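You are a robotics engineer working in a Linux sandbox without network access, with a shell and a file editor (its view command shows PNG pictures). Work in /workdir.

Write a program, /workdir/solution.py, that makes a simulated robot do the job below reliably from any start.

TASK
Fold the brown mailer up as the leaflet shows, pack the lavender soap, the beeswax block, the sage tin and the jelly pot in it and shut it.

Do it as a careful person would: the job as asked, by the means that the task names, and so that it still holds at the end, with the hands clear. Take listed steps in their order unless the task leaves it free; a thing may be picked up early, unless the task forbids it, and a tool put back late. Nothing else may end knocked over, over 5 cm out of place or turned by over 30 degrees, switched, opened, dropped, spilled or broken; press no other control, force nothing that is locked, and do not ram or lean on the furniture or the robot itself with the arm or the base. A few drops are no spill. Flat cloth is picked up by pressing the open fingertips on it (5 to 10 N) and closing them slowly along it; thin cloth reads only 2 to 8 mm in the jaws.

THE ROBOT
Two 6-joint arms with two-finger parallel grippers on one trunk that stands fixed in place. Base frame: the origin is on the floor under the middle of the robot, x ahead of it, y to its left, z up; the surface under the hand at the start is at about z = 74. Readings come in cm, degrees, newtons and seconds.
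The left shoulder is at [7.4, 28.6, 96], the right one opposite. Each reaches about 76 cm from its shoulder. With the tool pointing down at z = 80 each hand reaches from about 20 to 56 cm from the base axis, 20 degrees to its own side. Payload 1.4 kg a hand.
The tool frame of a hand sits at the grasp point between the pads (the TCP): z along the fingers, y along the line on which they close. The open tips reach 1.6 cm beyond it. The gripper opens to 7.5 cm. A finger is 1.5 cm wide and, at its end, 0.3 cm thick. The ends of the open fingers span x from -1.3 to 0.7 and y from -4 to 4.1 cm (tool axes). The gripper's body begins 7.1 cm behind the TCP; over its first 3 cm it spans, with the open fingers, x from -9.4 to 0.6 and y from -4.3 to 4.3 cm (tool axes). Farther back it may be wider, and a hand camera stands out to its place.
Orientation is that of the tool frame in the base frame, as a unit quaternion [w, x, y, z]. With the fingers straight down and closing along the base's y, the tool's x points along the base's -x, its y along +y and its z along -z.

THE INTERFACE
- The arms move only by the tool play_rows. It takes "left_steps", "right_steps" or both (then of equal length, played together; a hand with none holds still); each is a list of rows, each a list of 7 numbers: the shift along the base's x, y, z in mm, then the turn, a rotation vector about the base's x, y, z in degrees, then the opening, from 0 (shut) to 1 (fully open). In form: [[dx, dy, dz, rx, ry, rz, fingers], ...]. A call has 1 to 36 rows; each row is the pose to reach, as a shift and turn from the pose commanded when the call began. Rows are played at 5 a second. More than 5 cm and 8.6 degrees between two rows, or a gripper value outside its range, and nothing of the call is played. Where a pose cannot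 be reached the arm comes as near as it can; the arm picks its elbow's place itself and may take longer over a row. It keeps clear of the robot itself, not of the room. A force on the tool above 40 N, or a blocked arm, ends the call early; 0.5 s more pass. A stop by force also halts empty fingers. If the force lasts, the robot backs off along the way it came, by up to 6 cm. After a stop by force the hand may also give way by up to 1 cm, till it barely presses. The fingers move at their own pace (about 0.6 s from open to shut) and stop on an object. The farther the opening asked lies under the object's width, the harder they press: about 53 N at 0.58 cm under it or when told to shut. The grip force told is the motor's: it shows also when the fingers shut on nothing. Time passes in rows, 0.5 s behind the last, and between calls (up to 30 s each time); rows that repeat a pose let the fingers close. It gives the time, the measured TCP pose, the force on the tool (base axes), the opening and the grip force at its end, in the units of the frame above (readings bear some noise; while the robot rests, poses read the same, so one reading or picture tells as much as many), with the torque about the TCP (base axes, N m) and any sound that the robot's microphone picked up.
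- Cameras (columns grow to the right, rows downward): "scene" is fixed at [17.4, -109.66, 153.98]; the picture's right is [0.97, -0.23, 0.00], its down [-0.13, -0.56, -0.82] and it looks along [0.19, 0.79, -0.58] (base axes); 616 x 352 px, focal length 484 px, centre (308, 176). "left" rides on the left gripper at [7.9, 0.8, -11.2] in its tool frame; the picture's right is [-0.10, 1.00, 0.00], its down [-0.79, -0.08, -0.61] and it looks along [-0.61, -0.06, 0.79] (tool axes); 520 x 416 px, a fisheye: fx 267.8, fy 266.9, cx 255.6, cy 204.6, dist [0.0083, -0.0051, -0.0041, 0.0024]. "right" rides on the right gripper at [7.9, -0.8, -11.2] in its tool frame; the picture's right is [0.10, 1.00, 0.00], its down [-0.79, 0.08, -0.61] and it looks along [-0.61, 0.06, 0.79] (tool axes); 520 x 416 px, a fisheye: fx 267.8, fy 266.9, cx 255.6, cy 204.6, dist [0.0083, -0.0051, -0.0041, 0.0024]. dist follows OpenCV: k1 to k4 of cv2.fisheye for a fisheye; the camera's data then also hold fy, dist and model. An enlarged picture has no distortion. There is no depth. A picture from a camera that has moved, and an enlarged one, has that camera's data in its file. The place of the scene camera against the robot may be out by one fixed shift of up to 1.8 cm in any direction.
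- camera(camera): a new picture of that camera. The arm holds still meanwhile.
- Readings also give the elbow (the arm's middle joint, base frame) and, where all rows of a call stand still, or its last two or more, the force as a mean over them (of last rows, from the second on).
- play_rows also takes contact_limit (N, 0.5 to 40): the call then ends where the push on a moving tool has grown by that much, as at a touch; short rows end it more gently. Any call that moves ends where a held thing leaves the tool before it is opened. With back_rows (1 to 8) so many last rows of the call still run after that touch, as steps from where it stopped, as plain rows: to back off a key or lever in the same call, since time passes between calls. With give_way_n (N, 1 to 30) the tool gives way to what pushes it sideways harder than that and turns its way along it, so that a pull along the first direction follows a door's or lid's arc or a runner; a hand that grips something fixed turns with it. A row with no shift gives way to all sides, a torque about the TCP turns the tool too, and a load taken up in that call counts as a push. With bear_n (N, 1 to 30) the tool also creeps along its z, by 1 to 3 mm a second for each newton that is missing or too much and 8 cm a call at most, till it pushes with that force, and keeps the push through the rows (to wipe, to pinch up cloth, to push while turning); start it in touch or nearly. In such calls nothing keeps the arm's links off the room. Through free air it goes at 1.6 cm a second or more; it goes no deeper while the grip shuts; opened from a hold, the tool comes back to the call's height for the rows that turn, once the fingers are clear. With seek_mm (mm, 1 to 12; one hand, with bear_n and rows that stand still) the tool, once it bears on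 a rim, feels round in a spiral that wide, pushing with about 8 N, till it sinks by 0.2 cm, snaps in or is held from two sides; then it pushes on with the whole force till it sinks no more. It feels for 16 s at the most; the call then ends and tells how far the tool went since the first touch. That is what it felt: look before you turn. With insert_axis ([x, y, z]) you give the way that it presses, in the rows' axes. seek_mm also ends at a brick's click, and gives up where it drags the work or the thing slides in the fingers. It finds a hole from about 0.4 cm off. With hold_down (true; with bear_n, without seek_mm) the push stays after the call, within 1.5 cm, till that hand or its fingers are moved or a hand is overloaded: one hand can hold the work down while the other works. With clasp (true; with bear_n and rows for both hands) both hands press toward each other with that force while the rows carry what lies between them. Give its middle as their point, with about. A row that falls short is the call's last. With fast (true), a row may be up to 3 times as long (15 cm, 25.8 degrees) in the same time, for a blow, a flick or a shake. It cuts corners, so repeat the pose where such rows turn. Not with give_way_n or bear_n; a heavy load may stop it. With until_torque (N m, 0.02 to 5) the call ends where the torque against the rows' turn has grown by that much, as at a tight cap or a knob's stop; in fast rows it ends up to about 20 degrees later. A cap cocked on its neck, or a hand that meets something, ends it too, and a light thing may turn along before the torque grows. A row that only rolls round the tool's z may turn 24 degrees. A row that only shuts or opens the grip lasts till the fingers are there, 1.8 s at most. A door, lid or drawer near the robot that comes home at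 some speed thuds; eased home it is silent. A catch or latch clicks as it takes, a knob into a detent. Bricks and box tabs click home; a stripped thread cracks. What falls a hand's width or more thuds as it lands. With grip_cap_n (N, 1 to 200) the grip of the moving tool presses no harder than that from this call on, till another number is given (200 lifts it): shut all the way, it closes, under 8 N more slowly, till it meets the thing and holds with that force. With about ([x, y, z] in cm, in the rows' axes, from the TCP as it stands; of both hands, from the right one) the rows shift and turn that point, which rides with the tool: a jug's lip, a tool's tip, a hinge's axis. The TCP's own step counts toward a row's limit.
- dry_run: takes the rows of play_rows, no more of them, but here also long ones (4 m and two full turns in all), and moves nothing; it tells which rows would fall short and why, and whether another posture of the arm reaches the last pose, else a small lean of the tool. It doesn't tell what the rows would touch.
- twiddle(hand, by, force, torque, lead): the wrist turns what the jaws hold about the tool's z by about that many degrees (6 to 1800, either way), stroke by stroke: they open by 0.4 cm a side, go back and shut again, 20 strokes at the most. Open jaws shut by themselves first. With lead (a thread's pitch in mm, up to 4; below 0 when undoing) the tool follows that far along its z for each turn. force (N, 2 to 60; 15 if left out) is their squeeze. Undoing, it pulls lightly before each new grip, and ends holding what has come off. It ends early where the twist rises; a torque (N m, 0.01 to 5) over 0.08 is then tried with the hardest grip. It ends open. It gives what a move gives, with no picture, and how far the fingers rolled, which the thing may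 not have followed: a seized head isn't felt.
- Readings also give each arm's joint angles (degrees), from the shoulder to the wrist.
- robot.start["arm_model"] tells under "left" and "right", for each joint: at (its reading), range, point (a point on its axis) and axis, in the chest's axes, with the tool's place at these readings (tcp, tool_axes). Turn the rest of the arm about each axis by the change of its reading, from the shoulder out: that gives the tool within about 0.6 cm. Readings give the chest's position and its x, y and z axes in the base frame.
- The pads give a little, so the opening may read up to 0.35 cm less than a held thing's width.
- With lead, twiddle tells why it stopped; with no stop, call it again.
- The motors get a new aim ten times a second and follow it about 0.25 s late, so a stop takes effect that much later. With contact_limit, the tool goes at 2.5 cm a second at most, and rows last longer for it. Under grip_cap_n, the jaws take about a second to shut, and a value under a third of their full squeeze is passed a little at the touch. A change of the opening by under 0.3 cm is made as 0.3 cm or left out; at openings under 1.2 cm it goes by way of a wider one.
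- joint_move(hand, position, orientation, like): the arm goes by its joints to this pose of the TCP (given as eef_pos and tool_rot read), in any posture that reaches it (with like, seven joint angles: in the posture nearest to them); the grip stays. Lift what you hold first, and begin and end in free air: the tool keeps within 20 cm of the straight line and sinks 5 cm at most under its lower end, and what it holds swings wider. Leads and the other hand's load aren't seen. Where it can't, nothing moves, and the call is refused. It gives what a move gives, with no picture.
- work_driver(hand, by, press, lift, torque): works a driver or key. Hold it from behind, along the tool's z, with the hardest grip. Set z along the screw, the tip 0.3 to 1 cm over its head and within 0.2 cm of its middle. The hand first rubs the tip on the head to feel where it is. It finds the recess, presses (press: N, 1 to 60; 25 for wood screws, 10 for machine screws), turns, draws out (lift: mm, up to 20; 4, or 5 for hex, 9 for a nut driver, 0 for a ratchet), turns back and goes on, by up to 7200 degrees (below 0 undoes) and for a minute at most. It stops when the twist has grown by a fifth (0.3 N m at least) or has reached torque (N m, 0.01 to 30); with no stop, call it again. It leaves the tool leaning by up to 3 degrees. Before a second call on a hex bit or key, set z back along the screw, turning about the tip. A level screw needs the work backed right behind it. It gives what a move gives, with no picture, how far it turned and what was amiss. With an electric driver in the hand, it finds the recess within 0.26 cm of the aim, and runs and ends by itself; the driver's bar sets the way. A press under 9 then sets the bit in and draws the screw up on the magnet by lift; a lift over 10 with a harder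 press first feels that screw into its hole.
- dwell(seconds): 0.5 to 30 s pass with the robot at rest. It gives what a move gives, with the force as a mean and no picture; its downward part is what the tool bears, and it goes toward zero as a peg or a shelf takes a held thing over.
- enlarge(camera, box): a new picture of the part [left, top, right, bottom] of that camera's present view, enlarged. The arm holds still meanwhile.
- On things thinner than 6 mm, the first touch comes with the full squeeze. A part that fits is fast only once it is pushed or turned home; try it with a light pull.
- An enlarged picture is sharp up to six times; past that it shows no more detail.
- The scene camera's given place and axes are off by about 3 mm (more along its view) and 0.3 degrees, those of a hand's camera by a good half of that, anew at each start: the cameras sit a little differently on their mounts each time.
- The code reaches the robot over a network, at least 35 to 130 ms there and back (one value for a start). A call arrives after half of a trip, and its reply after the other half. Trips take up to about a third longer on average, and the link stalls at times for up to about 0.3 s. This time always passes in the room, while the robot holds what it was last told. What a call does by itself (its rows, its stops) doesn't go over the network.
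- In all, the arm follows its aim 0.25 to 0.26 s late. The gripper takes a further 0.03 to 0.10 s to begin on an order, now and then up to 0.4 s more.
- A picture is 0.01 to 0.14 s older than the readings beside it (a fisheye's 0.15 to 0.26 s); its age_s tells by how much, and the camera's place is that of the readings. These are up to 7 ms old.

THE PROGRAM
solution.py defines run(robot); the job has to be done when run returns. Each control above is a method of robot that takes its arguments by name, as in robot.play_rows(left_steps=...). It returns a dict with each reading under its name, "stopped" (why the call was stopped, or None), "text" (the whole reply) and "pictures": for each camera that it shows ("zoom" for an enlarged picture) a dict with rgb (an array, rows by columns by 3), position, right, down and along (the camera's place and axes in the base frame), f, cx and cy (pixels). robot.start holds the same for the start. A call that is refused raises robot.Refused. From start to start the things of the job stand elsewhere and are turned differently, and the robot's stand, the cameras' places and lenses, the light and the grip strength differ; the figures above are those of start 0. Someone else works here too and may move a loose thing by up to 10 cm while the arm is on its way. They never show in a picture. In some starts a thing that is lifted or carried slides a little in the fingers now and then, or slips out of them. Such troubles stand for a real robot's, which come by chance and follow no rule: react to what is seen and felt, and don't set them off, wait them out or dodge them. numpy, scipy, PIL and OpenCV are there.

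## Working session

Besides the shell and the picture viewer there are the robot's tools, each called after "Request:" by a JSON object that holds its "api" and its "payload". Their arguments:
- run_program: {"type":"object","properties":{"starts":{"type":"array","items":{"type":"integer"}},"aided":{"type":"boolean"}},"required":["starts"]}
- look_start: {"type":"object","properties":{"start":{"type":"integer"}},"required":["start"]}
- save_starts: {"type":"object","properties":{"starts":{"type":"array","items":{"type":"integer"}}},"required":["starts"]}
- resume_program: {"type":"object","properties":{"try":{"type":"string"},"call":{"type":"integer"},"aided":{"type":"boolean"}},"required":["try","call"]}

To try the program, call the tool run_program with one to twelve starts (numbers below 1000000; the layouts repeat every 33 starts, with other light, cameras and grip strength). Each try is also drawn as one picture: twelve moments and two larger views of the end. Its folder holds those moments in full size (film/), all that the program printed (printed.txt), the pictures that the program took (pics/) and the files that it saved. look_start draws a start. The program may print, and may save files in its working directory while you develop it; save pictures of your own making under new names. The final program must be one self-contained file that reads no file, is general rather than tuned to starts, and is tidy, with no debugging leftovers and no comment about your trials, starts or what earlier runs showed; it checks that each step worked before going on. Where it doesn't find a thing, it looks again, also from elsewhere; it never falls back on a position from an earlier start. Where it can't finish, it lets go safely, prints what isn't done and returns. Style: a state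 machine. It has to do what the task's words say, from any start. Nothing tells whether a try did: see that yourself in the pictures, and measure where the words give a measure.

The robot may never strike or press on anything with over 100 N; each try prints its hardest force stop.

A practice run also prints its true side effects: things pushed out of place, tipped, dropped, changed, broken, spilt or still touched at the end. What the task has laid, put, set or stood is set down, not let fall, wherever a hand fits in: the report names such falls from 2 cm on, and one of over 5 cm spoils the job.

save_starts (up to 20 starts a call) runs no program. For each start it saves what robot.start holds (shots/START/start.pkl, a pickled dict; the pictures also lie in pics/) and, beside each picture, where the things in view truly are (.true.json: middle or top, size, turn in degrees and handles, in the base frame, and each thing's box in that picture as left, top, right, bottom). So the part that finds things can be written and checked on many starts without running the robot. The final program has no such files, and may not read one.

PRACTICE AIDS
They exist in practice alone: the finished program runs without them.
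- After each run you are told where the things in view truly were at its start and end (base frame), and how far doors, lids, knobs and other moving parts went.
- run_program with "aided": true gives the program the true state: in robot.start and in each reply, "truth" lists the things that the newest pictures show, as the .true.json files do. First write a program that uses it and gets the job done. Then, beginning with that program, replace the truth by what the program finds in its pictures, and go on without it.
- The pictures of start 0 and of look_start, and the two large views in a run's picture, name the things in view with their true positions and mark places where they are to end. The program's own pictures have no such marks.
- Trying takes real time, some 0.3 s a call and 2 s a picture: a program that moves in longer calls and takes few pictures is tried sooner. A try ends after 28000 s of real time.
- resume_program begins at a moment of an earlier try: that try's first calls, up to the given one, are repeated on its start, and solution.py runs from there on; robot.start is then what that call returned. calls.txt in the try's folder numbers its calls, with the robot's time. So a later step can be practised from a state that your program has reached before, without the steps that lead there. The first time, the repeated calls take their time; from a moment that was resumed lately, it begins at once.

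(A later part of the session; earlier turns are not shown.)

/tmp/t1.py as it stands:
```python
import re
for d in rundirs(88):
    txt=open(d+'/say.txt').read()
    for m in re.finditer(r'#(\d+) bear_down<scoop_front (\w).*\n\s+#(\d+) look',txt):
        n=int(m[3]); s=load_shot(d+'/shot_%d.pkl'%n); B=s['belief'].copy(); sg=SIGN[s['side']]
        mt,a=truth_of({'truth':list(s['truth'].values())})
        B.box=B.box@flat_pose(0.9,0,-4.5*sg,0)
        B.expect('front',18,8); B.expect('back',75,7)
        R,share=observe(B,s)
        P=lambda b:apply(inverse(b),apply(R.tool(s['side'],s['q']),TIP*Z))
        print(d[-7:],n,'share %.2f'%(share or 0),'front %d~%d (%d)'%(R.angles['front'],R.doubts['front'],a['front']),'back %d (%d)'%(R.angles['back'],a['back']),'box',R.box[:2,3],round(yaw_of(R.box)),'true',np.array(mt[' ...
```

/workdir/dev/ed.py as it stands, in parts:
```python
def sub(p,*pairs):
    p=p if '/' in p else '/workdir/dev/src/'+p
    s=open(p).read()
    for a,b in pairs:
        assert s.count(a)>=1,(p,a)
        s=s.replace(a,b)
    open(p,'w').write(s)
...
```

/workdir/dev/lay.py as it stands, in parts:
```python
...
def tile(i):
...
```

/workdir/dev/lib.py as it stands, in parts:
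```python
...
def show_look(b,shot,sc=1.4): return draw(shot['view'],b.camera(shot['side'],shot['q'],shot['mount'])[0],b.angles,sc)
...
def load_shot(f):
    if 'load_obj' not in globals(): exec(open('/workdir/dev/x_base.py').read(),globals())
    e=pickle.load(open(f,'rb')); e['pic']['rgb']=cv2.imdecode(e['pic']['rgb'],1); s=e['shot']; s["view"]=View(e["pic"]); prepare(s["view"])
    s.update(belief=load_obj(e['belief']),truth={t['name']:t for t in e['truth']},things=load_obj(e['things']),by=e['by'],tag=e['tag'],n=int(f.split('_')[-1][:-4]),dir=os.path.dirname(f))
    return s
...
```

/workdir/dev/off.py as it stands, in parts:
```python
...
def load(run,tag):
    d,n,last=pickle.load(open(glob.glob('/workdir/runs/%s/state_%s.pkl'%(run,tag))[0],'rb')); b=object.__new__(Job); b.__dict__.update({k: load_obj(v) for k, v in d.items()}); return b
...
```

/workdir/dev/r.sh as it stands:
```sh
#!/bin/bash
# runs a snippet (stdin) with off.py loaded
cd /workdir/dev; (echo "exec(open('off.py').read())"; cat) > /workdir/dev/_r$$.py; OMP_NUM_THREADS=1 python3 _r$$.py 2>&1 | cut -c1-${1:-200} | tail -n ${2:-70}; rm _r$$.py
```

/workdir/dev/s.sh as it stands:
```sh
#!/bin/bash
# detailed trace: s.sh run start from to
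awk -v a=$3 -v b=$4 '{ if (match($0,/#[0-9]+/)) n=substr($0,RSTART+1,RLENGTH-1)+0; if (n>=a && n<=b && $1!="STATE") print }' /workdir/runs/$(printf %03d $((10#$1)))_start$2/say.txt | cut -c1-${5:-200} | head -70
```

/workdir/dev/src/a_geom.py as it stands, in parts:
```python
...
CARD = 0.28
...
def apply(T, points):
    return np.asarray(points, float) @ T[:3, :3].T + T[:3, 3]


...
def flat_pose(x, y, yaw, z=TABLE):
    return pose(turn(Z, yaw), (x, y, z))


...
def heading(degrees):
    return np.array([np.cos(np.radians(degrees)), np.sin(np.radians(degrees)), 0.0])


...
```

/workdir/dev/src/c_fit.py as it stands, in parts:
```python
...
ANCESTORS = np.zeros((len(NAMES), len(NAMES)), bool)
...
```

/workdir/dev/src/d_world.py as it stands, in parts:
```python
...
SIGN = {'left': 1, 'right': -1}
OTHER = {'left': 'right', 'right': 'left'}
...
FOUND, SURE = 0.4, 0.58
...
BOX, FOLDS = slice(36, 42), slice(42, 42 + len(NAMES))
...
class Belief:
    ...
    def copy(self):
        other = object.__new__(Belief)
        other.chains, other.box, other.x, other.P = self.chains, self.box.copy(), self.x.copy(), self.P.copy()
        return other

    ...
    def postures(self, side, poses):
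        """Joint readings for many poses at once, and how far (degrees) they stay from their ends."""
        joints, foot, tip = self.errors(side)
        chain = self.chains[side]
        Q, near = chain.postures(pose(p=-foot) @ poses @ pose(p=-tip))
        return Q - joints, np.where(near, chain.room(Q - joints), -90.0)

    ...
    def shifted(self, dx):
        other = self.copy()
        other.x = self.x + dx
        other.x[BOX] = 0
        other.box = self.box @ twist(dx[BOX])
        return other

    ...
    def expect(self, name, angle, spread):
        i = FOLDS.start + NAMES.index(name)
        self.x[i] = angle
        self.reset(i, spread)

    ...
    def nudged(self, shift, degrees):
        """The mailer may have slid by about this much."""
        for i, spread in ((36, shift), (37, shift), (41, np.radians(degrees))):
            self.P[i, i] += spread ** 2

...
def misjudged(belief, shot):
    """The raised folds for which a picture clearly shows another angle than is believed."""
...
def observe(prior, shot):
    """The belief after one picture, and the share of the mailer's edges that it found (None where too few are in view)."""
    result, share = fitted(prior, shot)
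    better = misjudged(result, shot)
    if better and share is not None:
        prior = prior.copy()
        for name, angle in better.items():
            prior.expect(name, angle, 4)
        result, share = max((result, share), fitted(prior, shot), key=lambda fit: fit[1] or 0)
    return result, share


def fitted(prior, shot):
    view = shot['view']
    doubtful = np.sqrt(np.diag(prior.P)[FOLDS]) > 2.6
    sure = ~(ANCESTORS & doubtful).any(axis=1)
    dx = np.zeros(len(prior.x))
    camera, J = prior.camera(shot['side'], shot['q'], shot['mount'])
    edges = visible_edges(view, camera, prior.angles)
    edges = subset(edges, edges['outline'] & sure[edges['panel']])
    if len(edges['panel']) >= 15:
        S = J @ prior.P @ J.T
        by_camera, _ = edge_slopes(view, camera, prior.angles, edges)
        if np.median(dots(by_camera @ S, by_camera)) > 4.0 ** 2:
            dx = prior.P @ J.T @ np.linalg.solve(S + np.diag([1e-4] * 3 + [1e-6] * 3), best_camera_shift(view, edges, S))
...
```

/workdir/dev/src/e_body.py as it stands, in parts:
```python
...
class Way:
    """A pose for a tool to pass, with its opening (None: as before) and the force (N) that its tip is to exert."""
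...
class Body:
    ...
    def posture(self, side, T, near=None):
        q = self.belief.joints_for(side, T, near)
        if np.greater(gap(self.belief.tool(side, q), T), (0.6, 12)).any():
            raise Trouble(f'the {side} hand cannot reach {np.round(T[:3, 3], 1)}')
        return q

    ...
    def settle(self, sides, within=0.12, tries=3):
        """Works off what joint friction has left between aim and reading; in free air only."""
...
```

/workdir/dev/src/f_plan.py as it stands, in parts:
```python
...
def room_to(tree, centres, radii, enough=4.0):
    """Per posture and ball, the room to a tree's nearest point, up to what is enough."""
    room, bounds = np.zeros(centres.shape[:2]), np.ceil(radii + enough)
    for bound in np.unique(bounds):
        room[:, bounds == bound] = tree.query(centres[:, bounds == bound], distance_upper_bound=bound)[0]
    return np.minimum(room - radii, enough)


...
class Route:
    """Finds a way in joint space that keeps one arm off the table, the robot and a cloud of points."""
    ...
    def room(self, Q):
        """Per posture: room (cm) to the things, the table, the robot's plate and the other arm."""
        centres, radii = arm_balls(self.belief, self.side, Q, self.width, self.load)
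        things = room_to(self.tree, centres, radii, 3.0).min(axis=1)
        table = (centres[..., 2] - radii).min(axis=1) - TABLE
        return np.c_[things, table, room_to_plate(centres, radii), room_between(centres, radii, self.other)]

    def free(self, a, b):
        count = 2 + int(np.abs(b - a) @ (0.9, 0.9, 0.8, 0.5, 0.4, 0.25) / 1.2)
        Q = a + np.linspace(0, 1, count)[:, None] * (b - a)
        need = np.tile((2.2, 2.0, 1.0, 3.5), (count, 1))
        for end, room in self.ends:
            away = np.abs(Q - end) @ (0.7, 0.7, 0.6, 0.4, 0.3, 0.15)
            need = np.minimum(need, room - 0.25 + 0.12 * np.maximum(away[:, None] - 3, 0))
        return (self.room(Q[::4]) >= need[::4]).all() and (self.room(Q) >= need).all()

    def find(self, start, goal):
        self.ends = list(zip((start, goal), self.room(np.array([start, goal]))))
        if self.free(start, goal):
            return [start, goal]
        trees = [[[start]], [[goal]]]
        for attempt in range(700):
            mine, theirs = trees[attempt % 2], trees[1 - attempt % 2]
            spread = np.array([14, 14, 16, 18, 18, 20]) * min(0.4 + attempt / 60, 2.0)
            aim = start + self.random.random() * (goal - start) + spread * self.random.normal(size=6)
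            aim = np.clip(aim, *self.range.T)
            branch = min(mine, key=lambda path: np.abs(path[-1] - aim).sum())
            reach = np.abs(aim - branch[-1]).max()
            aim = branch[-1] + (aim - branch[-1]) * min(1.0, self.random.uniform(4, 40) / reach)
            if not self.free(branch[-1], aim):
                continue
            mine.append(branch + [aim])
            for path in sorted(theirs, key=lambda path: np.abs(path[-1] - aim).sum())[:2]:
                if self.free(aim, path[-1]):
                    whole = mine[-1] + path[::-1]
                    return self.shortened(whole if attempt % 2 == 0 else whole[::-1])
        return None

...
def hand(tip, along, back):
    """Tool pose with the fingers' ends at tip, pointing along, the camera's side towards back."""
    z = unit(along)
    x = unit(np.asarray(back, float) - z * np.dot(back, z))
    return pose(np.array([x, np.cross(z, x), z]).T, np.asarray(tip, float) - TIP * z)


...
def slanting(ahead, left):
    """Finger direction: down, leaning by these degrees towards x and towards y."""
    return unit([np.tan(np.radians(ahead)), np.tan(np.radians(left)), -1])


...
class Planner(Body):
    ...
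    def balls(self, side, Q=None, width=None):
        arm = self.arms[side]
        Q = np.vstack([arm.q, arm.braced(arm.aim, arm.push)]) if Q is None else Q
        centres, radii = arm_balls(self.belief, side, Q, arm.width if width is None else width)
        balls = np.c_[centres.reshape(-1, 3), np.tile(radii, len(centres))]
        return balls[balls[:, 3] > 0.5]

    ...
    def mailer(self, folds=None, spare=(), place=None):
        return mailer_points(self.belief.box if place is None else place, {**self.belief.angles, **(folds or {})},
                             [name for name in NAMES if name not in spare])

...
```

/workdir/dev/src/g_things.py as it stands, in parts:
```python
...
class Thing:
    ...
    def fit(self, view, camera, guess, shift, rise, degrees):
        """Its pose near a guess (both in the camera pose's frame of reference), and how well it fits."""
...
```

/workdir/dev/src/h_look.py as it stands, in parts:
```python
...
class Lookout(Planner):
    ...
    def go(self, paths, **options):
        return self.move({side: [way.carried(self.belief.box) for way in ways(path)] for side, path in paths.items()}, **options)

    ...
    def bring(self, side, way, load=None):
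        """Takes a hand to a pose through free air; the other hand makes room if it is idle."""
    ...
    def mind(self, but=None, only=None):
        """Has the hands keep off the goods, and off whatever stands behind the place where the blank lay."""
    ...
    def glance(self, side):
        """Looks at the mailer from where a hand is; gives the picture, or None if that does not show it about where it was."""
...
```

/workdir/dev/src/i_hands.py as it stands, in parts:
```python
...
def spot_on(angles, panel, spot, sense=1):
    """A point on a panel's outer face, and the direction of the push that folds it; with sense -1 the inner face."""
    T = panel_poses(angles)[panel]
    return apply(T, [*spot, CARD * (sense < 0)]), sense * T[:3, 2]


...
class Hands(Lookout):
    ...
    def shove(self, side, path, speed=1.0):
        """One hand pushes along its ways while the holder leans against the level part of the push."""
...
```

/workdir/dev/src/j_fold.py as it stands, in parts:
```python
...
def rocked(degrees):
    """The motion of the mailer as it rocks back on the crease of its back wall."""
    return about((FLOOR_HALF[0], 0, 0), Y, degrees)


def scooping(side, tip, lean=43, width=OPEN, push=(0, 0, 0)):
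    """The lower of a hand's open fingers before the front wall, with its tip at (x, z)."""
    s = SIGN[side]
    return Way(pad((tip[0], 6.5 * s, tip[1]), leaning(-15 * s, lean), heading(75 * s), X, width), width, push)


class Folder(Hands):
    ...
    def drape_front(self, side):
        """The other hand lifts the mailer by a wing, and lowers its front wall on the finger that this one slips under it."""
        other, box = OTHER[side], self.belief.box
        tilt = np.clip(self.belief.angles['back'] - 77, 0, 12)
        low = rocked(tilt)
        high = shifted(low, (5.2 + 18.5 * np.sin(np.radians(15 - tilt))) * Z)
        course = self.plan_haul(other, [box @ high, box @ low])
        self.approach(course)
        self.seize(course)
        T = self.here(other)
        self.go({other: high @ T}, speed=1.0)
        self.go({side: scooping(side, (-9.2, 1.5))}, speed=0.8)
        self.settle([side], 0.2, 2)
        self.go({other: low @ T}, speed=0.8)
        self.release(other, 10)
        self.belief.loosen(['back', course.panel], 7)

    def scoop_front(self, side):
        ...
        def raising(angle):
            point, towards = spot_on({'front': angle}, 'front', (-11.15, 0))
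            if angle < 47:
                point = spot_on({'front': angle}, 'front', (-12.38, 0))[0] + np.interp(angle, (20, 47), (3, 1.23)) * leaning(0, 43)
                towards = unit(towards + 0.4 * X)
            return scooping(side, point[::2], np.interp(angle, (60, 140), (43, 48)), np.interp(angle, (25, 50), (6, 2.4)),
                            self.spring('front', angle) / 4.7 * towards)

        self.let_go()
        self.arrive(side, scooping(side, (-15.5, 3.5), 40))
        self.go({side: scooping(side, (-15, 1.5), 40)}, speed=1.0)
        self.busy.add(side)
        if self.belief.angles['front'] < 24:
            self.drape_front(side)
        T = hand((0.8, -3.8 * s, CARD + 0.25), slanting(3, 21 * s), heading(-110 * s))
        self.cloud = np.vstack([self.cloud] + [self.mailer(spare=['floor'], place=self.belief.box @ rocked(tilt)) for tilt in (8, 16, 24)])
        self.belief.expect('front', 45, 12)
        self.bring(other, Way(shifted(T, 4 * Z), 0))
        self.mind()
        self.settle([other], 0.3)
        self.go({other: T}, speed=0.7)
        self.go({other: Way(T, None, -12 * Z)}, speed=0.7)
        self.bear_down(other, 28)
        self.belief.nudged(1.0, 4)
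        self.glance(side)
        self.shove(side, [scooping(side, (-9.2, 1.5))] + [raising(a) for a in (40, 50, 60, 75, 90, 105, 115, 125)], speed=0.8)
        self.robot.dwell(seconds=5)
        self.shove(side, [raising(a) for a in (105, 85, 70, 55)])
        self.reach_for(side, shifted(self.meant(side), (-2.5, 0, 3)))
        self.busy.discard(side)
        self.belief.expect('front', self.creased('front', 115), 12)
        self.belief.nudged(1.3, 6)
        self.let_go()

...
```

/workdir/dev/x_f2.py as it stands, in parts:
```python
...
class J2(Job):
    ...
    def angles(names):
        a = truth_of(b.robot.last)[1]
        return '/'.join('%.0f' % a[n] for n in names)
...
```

```bash
cd /workdir/dev; cat > /tmp/t2.py <<'E'
ims=[]
for d,n in (('3',219),('11',185),('11',239),('23',236),('23',282),('5',208)):
    s=load_shot('/workdir/runs/088_start%s/shot_%d.pkl'%(d,n)); B=s['belief'].copy(); sg=SIGN[s['side']]
    B.box=B.box@flat_pose(0.9,0,-4.5*sg,0)
    B.expect('front',18,8); B.expect('back',75,7)
    R,share=observe(B,s)
    im=show_look(R,s,1.1); cv2.putText(im,'%s %s %s'%(d,n,share and round(share,2)),(5,20),0,.7,(255,0,0),2); ims.append(im)
cv2.imwrite('m.png',np.vstack([np.hstack(ims[i:i+3]) for i in range(0,len(ims),3)]))
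E
./r.sh < /tmp/t2.py; cat src/c_fit.py
```

```text
# ---------------------------------------------------------------- fitting the mailer to a picture

def make_edge_samples(step=0.45):
    """Points along the panels' outlines: panel, place in the blank, outward direction, panel beyond a crease."""
    index, places, outward = [], [], []
    for i, name in enumerate(NAMES):
        outline = PANELS[name][3]
        for a, b in zip(outline, np.roll(outline, -1, axis=0)):
            length = np.linalg.norm(b - a)
            if length < 0.7:
                continue
            n = np.array([b[1] - a[1], a[0] - b[0]]) / length
            if inside_outline(outline, ((a + b) / 2 + 0.02 * n)[None])[0]:
                n = -n
            for s in (np.arange(round(length / step)) + 0.5) / round(length / step):
                index.append(i)
                places.append(a + s * (b - a))
                outward.append(n)
    index, places, outward = np.array(index), np.array(places), np.array(outward)
    beyond = np.full(len(index), -1)
    for i, name in enumerate(NAMES):
        beyond[inside_outline(PANELS[name][3], places + 0.05 * outward)] = i
    return index, np.c_[places, np.full(len(index), CARD / 2)], np.c_[outward, np.zeros(len(index))], beyond


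EDGE_PANEL, EDGE_PLACE, EDGE_OUT, EDGE_BEYOND = make_edge_samples()


def first_hit(poses, origin, targets):
    """For rays from origin through targets: the nearest panel met, and where (1 = at the target)."""
    best, which = np.full(len(targets), np.inf), np.full(len(targets), -1)
    for i, name in enumerate(NAMES):
        back = inverse(poses[name])
        o = apply(back, origin)
        d = apply(back, targets) - o
        face = CARD if o[2] > CARD / 2 else 0.0
        s = (face - o[2]) / np.where(np.abs(d[:, 2]) < 1e-9, 1e-9, d[:, 2])
        hit = (s > 0) & (s < best)
        hit[hit] = inside_outline(PANELS[name][3], o[:2] + s[hit, None] * d[hit, :2])
        best[hit], which[hit] = s[hit], i
    return which, best


ANCESTORS = np.zeros((len(NAMES), len(NAMES)), bool)
for _i, _name in enumerate(NAMES):
    if PANELS[_name][0] is not None:
        ANCESTORS[_i] = ANCESTORS[NAMES.index(PANELS[_name][0])]
        ANCESTORS[_i, _i] = True


def dots(a, b):
    return np.einsum('ni,ni->n', a, b)


def subset(edges, which):
    return {key: values[which] for key, values in edges.items()}


def sample(image, pixels):
    pixels = np.asarray(pixels, np.float32)
    return cv2.remap(image, pixels[..., 0], pixels[..., 1], cv2.INTER_LINEAR, borderMode=cv2.BORDER_REPLICATE)


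def ramp(values, low, high):
    return np.clip((values - low) / (high - low), 0, 1)


def prepare(view):
    """Brightness, brownness and greenness of each pixel against the table's, and where the picture shows the robot or nothing."""
    rgb = cv2.GaussianBlur(view.rgb.astype(np.float32), (0, 0), 0.7) + 10
    red, green, blue = np.moveaxis(np.log(rgb), 2, 0)
    light, brown = np.log(rgb.mean(axis=2)), red - blue
    bright = np.percentile(light, 85)
    lit = light > bright - 0.45
    white = np.percentile(brown[lit], 10)
    dark = ((light < bright - 0.75) & (brown < white + 0.2)) | (light < bright - 1.7)
    dark = cv2.morphologyEx(dark.astype(np.uint8), cv2.MORPH_OPEN, np.ones((5, 5), np.uint8))
    dark[[0, -1], :] = dark[:, [0, -1]] = 1
    view.hidden = cv2.dilate(dark, np.ones((5, 5), np.uint8))
    view.features = np.dstack([light, brown, view.hidden.astype(np.float32)])
    colours = np.dstack([light, brown, green - (red + blue) / 2])
    view.colours = colours - np.median(colours[lit & (brown < np.percentile(brown[lit], 3) + 0.08)], axis=0)
    light, brown, green = np.moveaxis(cv2.GaussianBlur(view.colours, (0, 0), 1.2), 2, 0)
    plain = ramp(np.abs(green - 0.12 * brown), 0.08, 0.04) * (1 - view.hidden)
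    tan = ramp(brown + 0.25 * light, 0.14, 0.28)
    view.bare = plain * (1 - tan) * ramp(light, -0.85, -0.55)
    view.card = plain * tan * ramp(brown, 1.1, 0.9) * ramp(light, -1.6, -1.2)
    view.coarse = cv2.resize(view.card - view.bare, None, fx=0.25, fy=0.25, interpolation=cv2.INTER_AREA)


def visible_edges(view, camera, angles):
    """The mailer's edges that a camera (its pose in the mailer's frame) should see."""
    poses = panel_poses(angles)
    all_poses = np.array([poses[n] for n in NAMES])
    T = all_poses[EDGE_PANEL]
    eye = camera[:3, 3]
    middle = np.einsum('nij,nj->ni', T[:, :3, :3], EDGE_PLACE) + T[:, :3, 3]
    out = np.einsum('nij,nj->ni', T[:, :3, :3], EDGE_OUT)
    sight = eye - middle
    sight /= np.linalg.norm(sight, axis=1, keepdims=True)
    facing = dots(T[:, :3, 2], sight)
    face = T[:, :3, 2] * np.sign(facing)[:, None]
    crease = EDGE_BEYOND >= 0
    bent = dots(T[:, :3, 2], all_poses[EDGE_BEYOND, :3, 2]) < 0.9
    cut_seen = (dots(out, sight) > 0) & ~crease
    P = middle + face * np.where(cut_seen, -CARD / 2, CARD / 2)[:, None] - out * (crease & (facing > 0))[:, None] * CARD / 2
    to_camera = inverse(camera)
    Pc = apply(to_camera, P)
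    pixel = view.project(Pc)
    i = np.flatnonzero((pixel > 3).all(axis=1) & (pixel < (view.width - 4, view.height - 4)).all(axis=1)
                       & (Pc[:, 2] > 1) & (np.abs(facing) > 0.07) & (bent | ~crease))
    own, _ = first_hit(poses, eye, middle[i] + face[i] * CARD / 2 - 0.2 * out[i])
    i = i[own == EDGE_PANEL[i]]
    tangent = view.project(apply(to_camera, P[i] + 0.05 * np.cross(face[i], out[i]))) - pixel[i]
    normal = np.c_[tangent[:, 1], -tangent[:, 0]] / np.linalg.norm(tangent, axis=1, keepdims=True)
    normal *= np.sign(dots(normal, view.project(apply(to_camera, P[i] + 0.05 * out[i])) - pixel[i]))[:, None]
    behind, depth = first_hit(poses, eye, apply(camera, view.rays(pixel[i] + 4 * normal)))
    step = np.abs(dots(all_poses[behind, :3, 2], face[i])) < 0.9
    step |= ~crease[i] & (depth - np.linalg.norm(Pc[i], axis=1) > 1.5)
    edges = dict(panel=EDGE_PANEL[i], point=Pc[i], pixel=pixel[i], normal=normal, outline=behind < 0)
    return subset(edges, (behind < 0) | step)


def edge_slopes(view, camera, angles, edges):
    """Pixels by which each edge moves with the camera's pose and with the fold angles."""
    shifts = np.stack([view.project(edges['point'] + 0.01 * e) - edges['pixel'] for e in np.eye(3)], axis=2) / 0.01
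    slope = np.einsum('ni,nij->nj', edges['normal'], shifts)
    poses, by_angle = panel_poses(angles), np.zeros((len(slope), len(NAMES)))
    for k, name in enumerate(NAMES):
        T = inverse(camera) @ poses[name]
        motion = np.cross(T[:3, :3] @ PANELS[name][2], edges['point'] - apply(T, PANELS[name][1]))
        by_angle[:, k] = ANCESTORS[edges['panel'], k] * dots(slope, motion) * np.pi / 180
    return np.c_[-slope, np.cross(slope, edges['point'])], by_angle


def edge_strength(view, edges, reach):
    """How much the picture looks like each edge, at each whole pixel across it."""
    if not len(edges['pixel']):
        return np.zeros((0, 2 * reach + 1))
    offsets = np.arange(-reach - 3, reach + 4)
    line = edges['pixel'][:, None] + offsets[None, :, None] * edges['normal'][:, None]
    side = np.c_[edges['normal'][:, 1], -edges['normal'][:, 0]][:, None]
    profile = sum(sample(view.features, line + k * side) for k in (-1.5, 0, 1.5)) / 3
    fall = (profile[:, 1:-5] + profile[:, 2:-4] - profile[:, 4:-2] - profile[:, 5:-1]) / 2
    strength = np.where(edges['outline'][:, None], fall[..., 1] - 0.5 * fall[..., 0],
                        0.8 * np.abs(fall[..., 0]) + 0.4 * np.abs(fall[..., 1]))
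    hidden = (profile[:, 1:-5, 2] + profile[:, 5:-1, 2]) > 0
    return np.where(hidden, 0.0, np.maximum(strength, 1e-3))


def trust_in(strength):
    return ramp(strength, 0.06, 0.18)


def agreement(view, camera, angles, reach=2):
    """Edges and faces that the picture bears out count for a shape; those that it does not, against."""
    edges = visible_edges(view, camera, angles)
    s = edge_strength(view, edges, reach)
    found = trust_in((s * (1 - 0.04 * np.arange(-reach, reach + 1) ** 2)).max(axis=1, initial=0))
    cover = view.coarse[silhouette(view, camera, rim_points(angles)) > 0].sum()
    return (found - np.where(edges['outline'], 0.45, 0.3)) @ (s.min(axis=1, initial=1) > 0) + 0.06 * cover


def best_camera_shift(view, edges, covariance):
    """The change of the camera's pose, drawn from its covariance, that best lays the outline on the picture."""
    random = np.random.default_rng(0)
    edges = subset(edges, slice(None, None, 1 + len(edges['pixel']) // 150))
    root, best = np.linalg.cholesky(covariance + 1e-9 * np.eye(6)), np.zeros((1, 6))
    for count, scale, blur in ((1500, 1.2, 5.0), (800, 0.4, 3.5), (500, 0.15, 2.0)):
        soft = cv2.GaussianBlur(view.features, (0, 0), blur)
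        draws = np.vstack([best, best[random.integers(len(best), size=count)] + scale * random.normal(size=(count, 6))])
        shifts = draws @ root.T
        pixels = view.project(np.einsum('kni,kij->knj', edges['point'] - shifts[:, None, :3], Rot.from_rotvec(shifts[:, 3:]).as_matrix()))
        inner, outer = [sample(soft, pixels + k * 1.5 * blur * edges['normal']) for k in (-1, 1)]
        score = (np.clip(inner[..., 1] - outer[..., 1], -0.3, 0.3) * (inner[..., 2] + outer[..., 2] < 0.4)).sum(axis=1)
        best = draws[np.argsort(0.15 * (draws ** 2).sum(axis=1) - score)[:12]]
    return root @ best[0]


def make_rims(step=3.0):
    """The panels' outlines, with points enough to bend in a fisheye picture."""
    rims = {}
    for name, (_, _, _, outline) in PANELS.items():
        points = [np.linspace(a, b, 1 + int(np.linalg.norm(b - a) / step), endpoint=False) for a, b in zip(outline, np.roll(outline, -1, axis=0))]
        rims[name] = np.insert(np.vstack(points), 2, CARD / 2, axis=1)
    return rims


RIMS = make_rims()
RIM_ENDS = np.cumsum([len(RIMS[name]) for name in NAMES])[:-1]


def rim_points(angles):
    poses = panel_poses(angles)
    return np.vstack([apply(poses[name], RIMS[name]) for name in NAMES])


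def silhouette(view, camera, rims):
    """The pixels of a view's coarse map that the mailer covers."""
    mask = np.zeros(view.coarse.shape, np.uint8)
    for rim in np.split((4 * view.project(apply(inverse(camera), rims)) - 6).astype(np.int32), RIM_ENDS):
        cv2.fillPoly(mask, [rim], 1, shift=4)
    return mask


def search_mailer(sights, angles, guess, shift, degrees):
    """The pose on the table, this near a guess, at which the mailer's silhouette covers card and is ringed by
    none in these (view, camera pose) pairs."""
    rims = rim_points(angles)

    def cover(x):
        total = 0.0
        for view, camera in sights:
            mask = silhouette(view, inverse(flat_pose(*x)) @ camera, rims)
            total += view.coarse[mask > 0].sum() - 1.5 * view.coarse[cv2.dilate(mask, np.ones((7, 7), np.uint8)) > mask].sum()
        return total

    centre = np.r_[guess[:2, 3], yaw_of(guess)]
    axes = [c + np.linspace(-reach, reach, 1 + 2 * round(reach / step)) for c, reach, step in zip(centre, (shift, shift, degrees), (5, 5, 15))]
    found = []
    for x in sorted(itertools.product(*axes), key=cover)[-8:]:
        for step in (2.5, 2.5, 1.2, 1.2, 0.6, 0.6, 0.3):
            for move in step * np.diag([1, 1, 3]):
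                x = max((x + k * move for k in (0, 1, -1)), key=cover)
        found.append(x)
    return flat_pose(*max(found, key=cover))
```

View /workdir/dev/m.png

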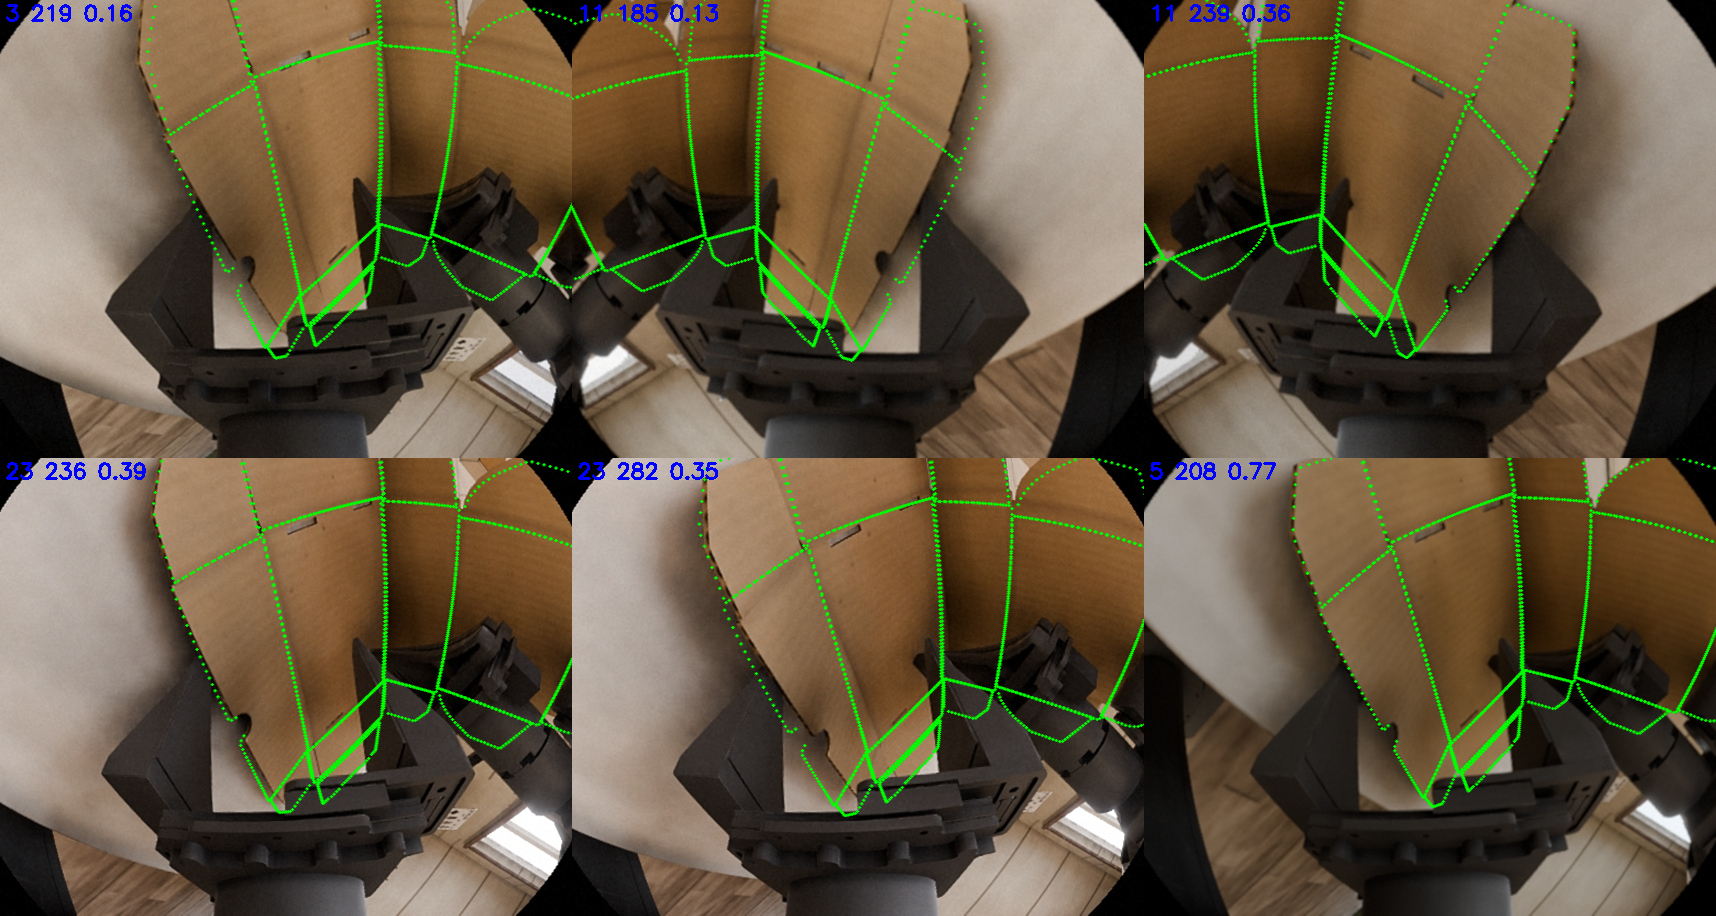

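```bash
cd /workdir/dev; cat ed.py; cat bm.py; python3 - <<'E'
from ed import *
sub('src/d_world.py',
("""    result, share = fitted(prior, shot)
    better = misjudged(result, shot)""","""    result, share = fitted(prior, shot)
    if share is not None and share < SURE:
        result, share = max((result, share), fitted(prior, shot, 13), key=lambda fit: fit[1] or 0)
    better = misjudged(result, shot)"""),
("""def fitted(prior, shot):
    view = shot['view']
    doubtful = np.sqrt(np.diag(prior.P)[FOLDS]) > 2.6
    sure = ~(ANCESTORS & doubtful).any(axis=1)
""","""def fitted(prior, shot, trusted=2.6):
    \"\"\"Places the camera by the panels whose folds are in no more doubt than is trusted, then finds the doubtful folds.\"\"\"
    view, doubts = shot['view'], np.sqrt(np.diag(prior.P)[FOLDS])
    doubtful = doubts > 2.6
    sure = ~(ANCESTORS & (doubts > trusted)).any(axis=1)
"""))
E
./r.sh < /tmp/t1.py
```

```text
def sub(p,*pairs):
    p=p if '/' in p else '/workdir/dev/src/'+p
    s=open(p).read()
    for a,b in pairs:
        assert s.count(a)>=1,(p,a)
        s=s.replace(a,b)
    open(p,'w').write(s)
def between(p,a,b,new):
    "replace from the start of a up to (not including) b; b None = to the end"
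    p=p if '/' in p else '/workdir/dev/src/'+p
    s=open(p).read(); assert s.count(a)==1,(p,a,s.count(a)); i=s.index(a); j=len(s) if b is None else s.index(b,i+1)
    open(p,'w').write(s[:i]+new+s[j:])
# benchmark of observe on saved shots: bm.py 'glob' [step] [perturb]
from off import *
import sys,multiprocessing as mp
def one(f):
    s=load_shot(f); m,a=truth_of({'truth':list(s['truth'].values())})
    if 'watch' not in s['by'] or not m or m['tilt']>2: return None
    P=s['belief']; k=None
    if len(sys.argv)>3:
        r=np.random.default_rng(s['n']); up=[n for n in a if (ANCESTORS@np.abs(P.x[FOLDS]))[NAMES.index(n)]>5]
        if not up: return None
        k=up[r.integers(len(up))]; P.expect(k,a[k]+(r.choice([-1,1]) if a[k]>25 else 1)*r.uniform(10,30),1)
    t=time.process_time(); A,sa=fitted(P,s); t1=time.process_time(); B,sb=observe(P,s); t2=time.process_time()
    if (sa or 0)<FOUND: A=P
    if (sb or 0)<FOUND: B=P
    bad=lambda X:{n:(round(X.angles[n]),round(a[n])) for n in a if abs(X.angles[n]-a[n])>max(5,2.5*X.doubts[n])}
    return f[14:-4].replace('_start',':').replace('/shot_',':'),sa,sb,bad(P),bad(A),bad(B),t1-t,t2-t1
if __name__=='__main__':
    fs=sorted(f for g in sys.argv[1].split(',') for f in glob.glob('/workdir/runs/%s/shot_*.pkl'%g))[::int(sys.argv[2])]
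    R=[r for r in mp.Pool(2).map(one,fs,4) if r]
    print(len(R),'bad prior/fitted/observe',[sum(len(r[i]) for r in R) for i in (3,4,5)],'time %.2f %.2f'%tuple(np.mean([r[6:] for r in R],axis=0)))
    print('share pct of good',np.percentile([r[2] for r in R if r[2] and not r[5]],(2,5,10,25,50))*100)
    n=0
    for r in R:
        if set(r[5])-set(r[3]) and n<25: n+=1; print('NEW',r[0],r[1] and round(r[1],2),r[2] and round(r[2],2),{k:v for k,v in r[5].items() if k not in r[3]},'review' if set(r[5])-set(r[4]) else '')
_start1 170 share 0.16 front 18~8 (8) back 75 (135) box [43.5  0.7] -15 true [43.6 11. ] 7 tip [-7.   3.9  4.2]
_start1 235 share 0.47 front 9~2 (21) back 75 (148) box [46.7  1.9] -8 true [46.5  6.1] -9 tip [-9.9  2.6  4.1]
_start3 219 share 0.74 front 15~1 (15) back 73 (73) box [44.4  1.3] -5 true [44.5  1.1] -5 tip [-8.6  4.4  3.1]
_start5 208 share 0.77 front 21~1 (23) back 74 (75) box [44.9  0.1] -8 true [44.6  0.4] -8 tip [-8.4  5.1  3.8]
start10 166 share 0.74 front 12~1 (12) back 78 (81) box [45.   0.3] -9 true [45.3  0.2] -9 tip [-9.   4.9  3.3]
start10 215 share 0.71 front 23~1 (23) back 76 (76) box [43.8  0.3] -7 true [44.1  0.1] -7 tip [-7.5  5.4  2.8]
start11 185 share 0.75 front 15~3 (12) back 74 (75) box [45.5 -0.6] 8 true [45.6  0. ] 9 tip [-9.3 -4.9  3.4]
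start11 239 share 0.51 front 29~1 (29) back 71 (70) box [43.8  0. ] 6 true [43.6  0.7] 7 tip [-7.2 -5.1  3.2]
start12 210 share 0.76 front 14~1 (14) back 73 (75) box [44.5 -0.1] 4 true [45.   0.3] 5 tip [-8.9 -5.2  3.2]
start12 246 share 0.76 front 24~1 (26) back 75 (75) box [45.8  0.3] 7 true [46.   0.5] 7 tip [-7.9 -5.6  3.7]
start13 279 share 0.74 front 13~1 (13) back 72 (74) box [43.5  0.2] -7 true [43.2 -0.1] -7 tip [-8.8  4.7  3.1]
start13 313 share 0.22 front 18~8 (46) back 75 (59) box [42.2 -0. ] -8 true [41.2  0.1] -7 tip [-5.4  5.9  3.7]
start17 249 share 0.84 front 22~1 (22) back 69 (71) box [44.8 -0.3] -3 true [44.4 -0.8] -4 tip [-8.3  4.5  3.9]
start23 236 share 0.76 front 14~4 (12) back 72 (74) box [43.9  0.2] -7 true [43.7  0. ] -7 tip [-8.8  4.5  3.1]
start23 282 share 0.63 front 27~1 (27) back 75 (76) box [45.1  0.5] -7 true [44.5  0.4] -6 tip [-7.8  5.   3.9]
```

```bash
cd /workdir/dev; cat >> off.py <<'E'
def put(b,side,T,width=0):
    a=b.arms[side]; a.q=b.posture(side,b.belief.box@T); a.aim=a.q.copy(); a.push=np.zeros(3); a.width=a.grip=width
E
./r.sh <<'E'
for run,tag,side in (('088_start5',166,'left'),('088_start12',167,'right')):
    b=load(run,tag); s=SIGN[side]; o=OTHER[side]
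    for bx in (flat_pose(43,0,0),flat_pose(45,0,-5*s)):
        b.belief.box=bx
        put(b,side,scooping(side,(-9.2,1.5)).T,7.5)
        T=hand((0.8,-3.8*s,CARD+.25),slanting(3,21*s),heading(-110*s))
        cloud=np.vstack([b.mailer(place=bx@rocked(t)) for t in (8,12,16)])
        r=Route(b.belief,o,0,cloud,b.balls(side))
        for sh in ((0,0,4),(-2,0,6),(-3,0,8),(-4,-2*s,7),(-5,-3*s,7),(-5,-5*s,8),(-4,-6*s,8)):
            Q,room=b.belief.postures(o,bx@shifted(T,sh)[None])
            print(side,bx[0,3],sh,'joints',room,'things,table,plate,arm',r.room(Q)[0])
E
```

```text
left 43.0 (0, 0, 4) joints [49.3] things,table,plate,arm [ 0.3  4.5 18.9  7.4]
left 43.0 (-2, 0, 6) joints [48.9] things,table,plate,arm [ 2.8  6.5 19.6  6.4]
left 43.0 (-3, 0, 8) joints [46.6] things,table,plate,arm [ 3.   8.5 20.3  6.8]
left 43.0 (-4, -2, 7) joints [50.4] things,table,plate,arm [ 3.   7.5 19.2  6.6]
left 43.0 (-5, -3, 7) joints [51.9] things,table,plate,arm [ 3.   7.5 18.2  6. ]
left 43.0 (-5, -5, 8) joints [50.1] things,table,plate,arm [ 3.   8.5 18.3  6.3]
left 43.0 (-4, -6, 8) joints [48.9] things,table,plate,arm [ 3.   8.5 19.3  7.6]
left 45.0 (0, 0, 4) joints [48.6] things,table,plate,arm [ 0.5  4.5 18.8  7.4]
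left 45.0 (-2, 0, 6) joints [48.4] things,table,plate,arm [ 2.8  6.5 19.5  6.4]
left 45.0 (-3, 0, 8) joints [46.1] things,table,plate,arm [ 3.   8.5 20.1  6.6]
left 45.0 (-4, -2, 7) joints [50.3] things,table,plate,arm [ 3.   7.5 19.8  6.4]
left 45.0 (-5, -3, 7) joints [52.] things,table,plate,arm [ 3.   7.5 18.7  5.7]
left 45.0 (-5, -5, 8) joints [50.6] things,table,plate,arm [ 3.   8.5 18.5  6.1]
left 45.0 (-4, -6, 8) joints [49.5] things,table,plate,arm [ 3.   8.5 19.4  7.4]
right 43.0 (0, 0, 4) joints [55.3] things,table,plate,arm [-2.7  4.5 19.6  7.4]
right 43.0 (-2, 0, 6) joints [54.6] things,table,plate,arm [ 0.2  6.5 20.3  6.4]
right 43.0 (-3, 0, 8) joints [52.2] things,table,plate,arm [ 2.5  8.5 20.3  6.9]
right 43.0 (-4, 2, 7) joints [55.9] things,table,plate,arm [ 2.3  7.5 19.2  6.6]
right 43.0 (-5, 3, 7) joints [57.3] things,table,plate,arm [ 3.   7.5 18.2  6.4]
right 43.0 (-5, 5, 8) joints [55.4] things,table,plate,arm [ 3.   8.5 18.3  7.6]
right 43.0 (-4, 6, 8) joints [54.2] things,table,plate,arm [ 3.   8.5 19.3  8. ]
right 45.0 (0, 0, 4) joints [54.7] things,table,plate,arm [-2.4  4.5 19.6  7.4]
right 45.0 (-2, 0, 6) joints [54.2] things,table,plate,arm [ 0.6  6.5 20.2  6.4]
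right 45.0 (-3, 0, 8) joints [51.9] things,table,plate,arm [ 2.8  8.5 20.8  6.9]
right 45.0 (-4, 2, 7) joints [55.9] things,table,plate,arm [ 2.7  7.5 19.8  6.6]
right 45.0 (-5, 3, 7) joints [57.5] things,table,plate,arm [ 3.   7.5 18.7  6.4]
right 45.0 (-5, 5, 8) joints [55.9] things,table,plate,arm [ 3.   8.5 18.5  7.6]
right 45.0 (-4, 6, 8) joints [54.9] things,table,plate,arm [ 3.   8.5 19.4  8. ]
```

```bash
cd /workdir/dev; python3 - <<'E'
from ed import *
sub('j_fold.py',
("""        tilt = np.clip(self.belief.angles['back'] - 77, 0, 12)
        low = rocked(tilt)
        high = shifted(low, (5.2 + 18.5 * np.sin(np.radians(15 - tilt))) * Z)
""","""        sag = max(self.belief.angles['back'] - 70, 0)
        low = rocked(np.clip(sag - 7, 0, 12))
        edge = apply(low @ rocked(-sag), spot_on(self.belief.angles, 'front', (-12.38, 0))[0])
        high = shifted(low, (5.5 - edge[2]) * Z)
"""),
("""        self.belief.expect('front', 45, 12)
        self.bring(other, Way(shifted(T, 4 * Z), 0))
        self.mind()
        self.settle([other], 0.3)
""","""        self.bring(other, Way(shifted(T, (-4, -4 * s, 8)), 0))
        self.mind()
        self.go({other: shifted(T, (-0.5, 0, 3.5))}, speed=1.5)
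        self.settle([other], 0.3)
"""),
("""        self.belief.nudged(1.0, 4)
        self.glance(side)
        self.shove(side, [scooping(side, (-9.2, 1.5))] + [raising(a) for a in (40, 50, 60, 75, 90, 105, 115, 125)], speed=0.8)
""","""        self.belief.box = self.belief.box @ flat_pose(0.9, 0, -4.5 * s, 0)
        self.belief.nudged(1.0, 4)
        self.belief.expect('front', 16 + 0.7 * self.belief.angles['front'], 8)
        self.belief.expect('back', 75, 7)
        self.glance(side)
        self.shove(side, [raising(a) for a in (30, 40, 50, 60, 75, 90, 105, 115, 125)], speed=0.8)
"""))
sub('f_plan.py',
("things = room_to(self.tree, centres, radii, 3.0).min(axis=1)","things = room_to(self.tree, centres, radii, 3.2).min(axis=1)"),
("need = np.tile((2.2, 2.0, 1.0, 3.5), (count, 1))","need = np.tile((self.berth, 2.0, 1.0, 3.5), (count, 1))"),
("room - 0.25 + 0.12 * np.maximum","room - 0.25 + self.flare * np.maximum"),
("""    def find(self, start, goal):
        self.ends = list(zip((start, goal), self.room(np.array([start, goal]))))
        if self.free(start, goal):
            return [start, goal]
        trees = [[[start]], [[goal]]]
        for attempt in range(700):
""","""    def find(self, start, goal):
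        \"\"\"Postures from start to goal, with a wide berth if that can be had; the room that is asked for flares out from that at the ends.\"\"\"
        self.ends = list(zip((start, goal), self.room(np.array([start, goal]))))
        for self.berth, self.flare, attempts in ((3.1, 0.25, 120), (2.2, 0.12, 700)):
            path = self.search(start, goal, attempts)
            if path:
                return path
        return None

    def search(self, start, goal, attempts):
        if self.free(start, goal):
            return [start, goal]
        trees = [[[start]], [[goal]]]
        for attempt in range(attempts):
"""))
E
./s.sh 088 3 411 470 175 | head -60
```

```text
#411 roll<side_walls r[0.5 -9.6 2.4] lag[0. 0.3 -0.3] F[-3 0 6] w0.9 | 
#412 grip<roll r[0.3 -9.4 2.4] lag[0.2 0.1 -0.2] F[-1 0 2] w3.0 | 
#413 roll<side_walls r[0.6 -9.1 9.5] lag[-0.1 -0.2 0.1] F[-1 0 -1] w3.0 | 
   plan press_home<side_walls r 0.1 0s (10 0 c-60) (10 0 c-60) [ 1.2 -9.6  8.8]
   #418 look r 0.41 [41.4  0.5] -7.5 topR 90~2(79) innerR 90~2(100)
#419 press_home<side_walls r[0.7 -9.6 6.5] lag[0.5 0.1 0.3] F[-1 0 21] w0.0 | topR 83 innerR 97
#420 press_home<side_walls r[1.3 -9.5 8.4] lag[-0.1 -0.1 0.4] F[0 1 -2] w0.0 | 
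#421 let_go<hold l[-0.1 14.4 2.9] lag[0. -0. 0.1] F[0 0 -2] w0.0 | 
#422 TRAVEL left True back 88
   #427 look r 0.53 [41.4  0.5] -7.5 topR 90~2(83) innerR 90~2(96) frontearR 95~1(90)
#428 touch_down<hold r[0.1 -2.5 1.4] lag[0.1 0.1 -0.2] F[0 1 1] w0.0 | 
#430 touch_down<hold r[0.2 -2.3 0.7] lag[0. -0.1 -0.3] F[1 1 3] w0.0 | 
#431 bear_down<hold r[-0.6 -2.7 -0.2] lag[0.7 0.3 0.7] F[3 4 20] w0.0 | 
   #436 look l 0.76 [41.3  0.4] -7.1 topR 90~2(83) innerR 90~2(96) frontearR 95~1(90)
#437 seat<flick l[-0.4 22.4 0.4] lag[-0.2 -0.1 -0.3] F[1 1 6] w3.0 | 
#438 seat<flick l[-0.5 22.1 0.3] lag[0. -0.7 -0.1] F[0 6 7] w3.1 | 
#439 flick l[-0.6 20.5 3.8] lag[-0. 0.2 0.1] F[0 4 0] w3.0 | innerL 8 topL 8 outerL 7
#441 flick l[-0.6 22.5 1.9] lag[0.1 -0.1 -0.1] F[-3 -1 1] w3.0 | innerL 1 topL 1 outerL 1
#442 seat<flick l[-0.3 22.5 0.8] lag[-0.2 -0.1 -0.1] F[3 -1 3] w3.0 | 
#443 seat<flick l[-0.3 22.1 0.9] lag[-0.2 -0.6 -0.2] F[0 4 7] w3.0 | 
#445 flick l[-0.7 21.4 7.9] lag[0.1 -0.1 -0.1] F[-3 0 0] w3.0 | outerL 30
   #446 look l 0.81 [41.3  0.4] -6.6 outerL 29~1(30) topR 90~2(83) innerR 90~2(96) frontearR 95~1(90)
   #448 look l 0.72 [41.3  0.4] -6.5 outerL 29~1(?) topR 90~2(83) innerR 90~2(96) frontearR 95~1(90)
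#420 side_walls flick:l | tuck 0(b6) oL 30 tR 83(b90) iR 96(b90) feR 90(b95)
   plan plan_roll<choose<roll l 0.5 0s (40 -35 c-158) (40 0 c180) [-0.5 24.1  4.6]
   plan plan_hold<choose<roll r 0.6 0s (10 17 c121) (10 17 c121) [-3.1 -8.9  6.8]
#449 let_go<hold r[-0.7 -2.9 2.6] lag[0.1 0.2 0.3] F[0 0 -1] w0.0 | 
   #451 look r 0.76 [41.4  0.4] -6.4 topR 89~2(83) innerR 89~2(96) frontearR 96~1(90)
#452 touch_down<hold r[-3.1 -9.1 7.4] lag[0.1 0.2 0.1] F[0 0 1] w0.0 | 
#455 touch_down<hold r[-3. -8.9 6.8] lag[-0.1 -0.1 -0.3] F[2 0 4] w0.0 | 
#456 bear_down<hold r[-3.3 -9.1 6.5] lag[0.3 0.3 0.3] F[1 1 11] w0.0 | 
   #461 look l 0.79 [41.5  0.2] -6.3 topR 90~2(83) innerR 89~2(96) frontearR 95~1(90)
#464 roll l[4.3 7.1 7.1] lag[-0.3 0. -0.4] F[0 1 2] w0.9 | BOX 42.9 -3.2 -17 t0 innerL 17 topL 89 topR 94 outerL 63 innerR 86 frontearL 89
#465 grip<roll l[4.3 7.1 7.1] lag[-0.4 0. -0.4] F[0 0 1] w0.0 | outerL 61
#467 roll<side_walls l[3.7 9.3 5.9] lag[-0.3 -0.2 -0.3] F[0 1 1] w0.0 | topL 100 outerL 38 backearL 84
#468 roll<side_walls l[-1.4 11.4 1.] lag[0.9 -2.1 1.1] F[2 2 12] w0.0 | frontearL 104 outerL 0 topL 154
#469 roll<side_walls l[-1.6 11.4 0.8] lag[1.1 -2.1 1.3] F[3 3 15] w0.0 | frontearL 109 topL 156
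#470 roll<side_walls l[-1.9 11.5 0.4] lag[1.4 -2.2 1.8] F[3 3 21] w0.0 | frontearL 112 innerL 25
#448 side_walls roll:l !! #477 Tro the mailer is not where it was @ inspect<sprang_open | BOX 42.8 -3.1 -16 boxerr[-1.3 3.3 9.7] tuck 0(b6) oL 0(b48) tL 154(b30) iL 26(b35) fe
```

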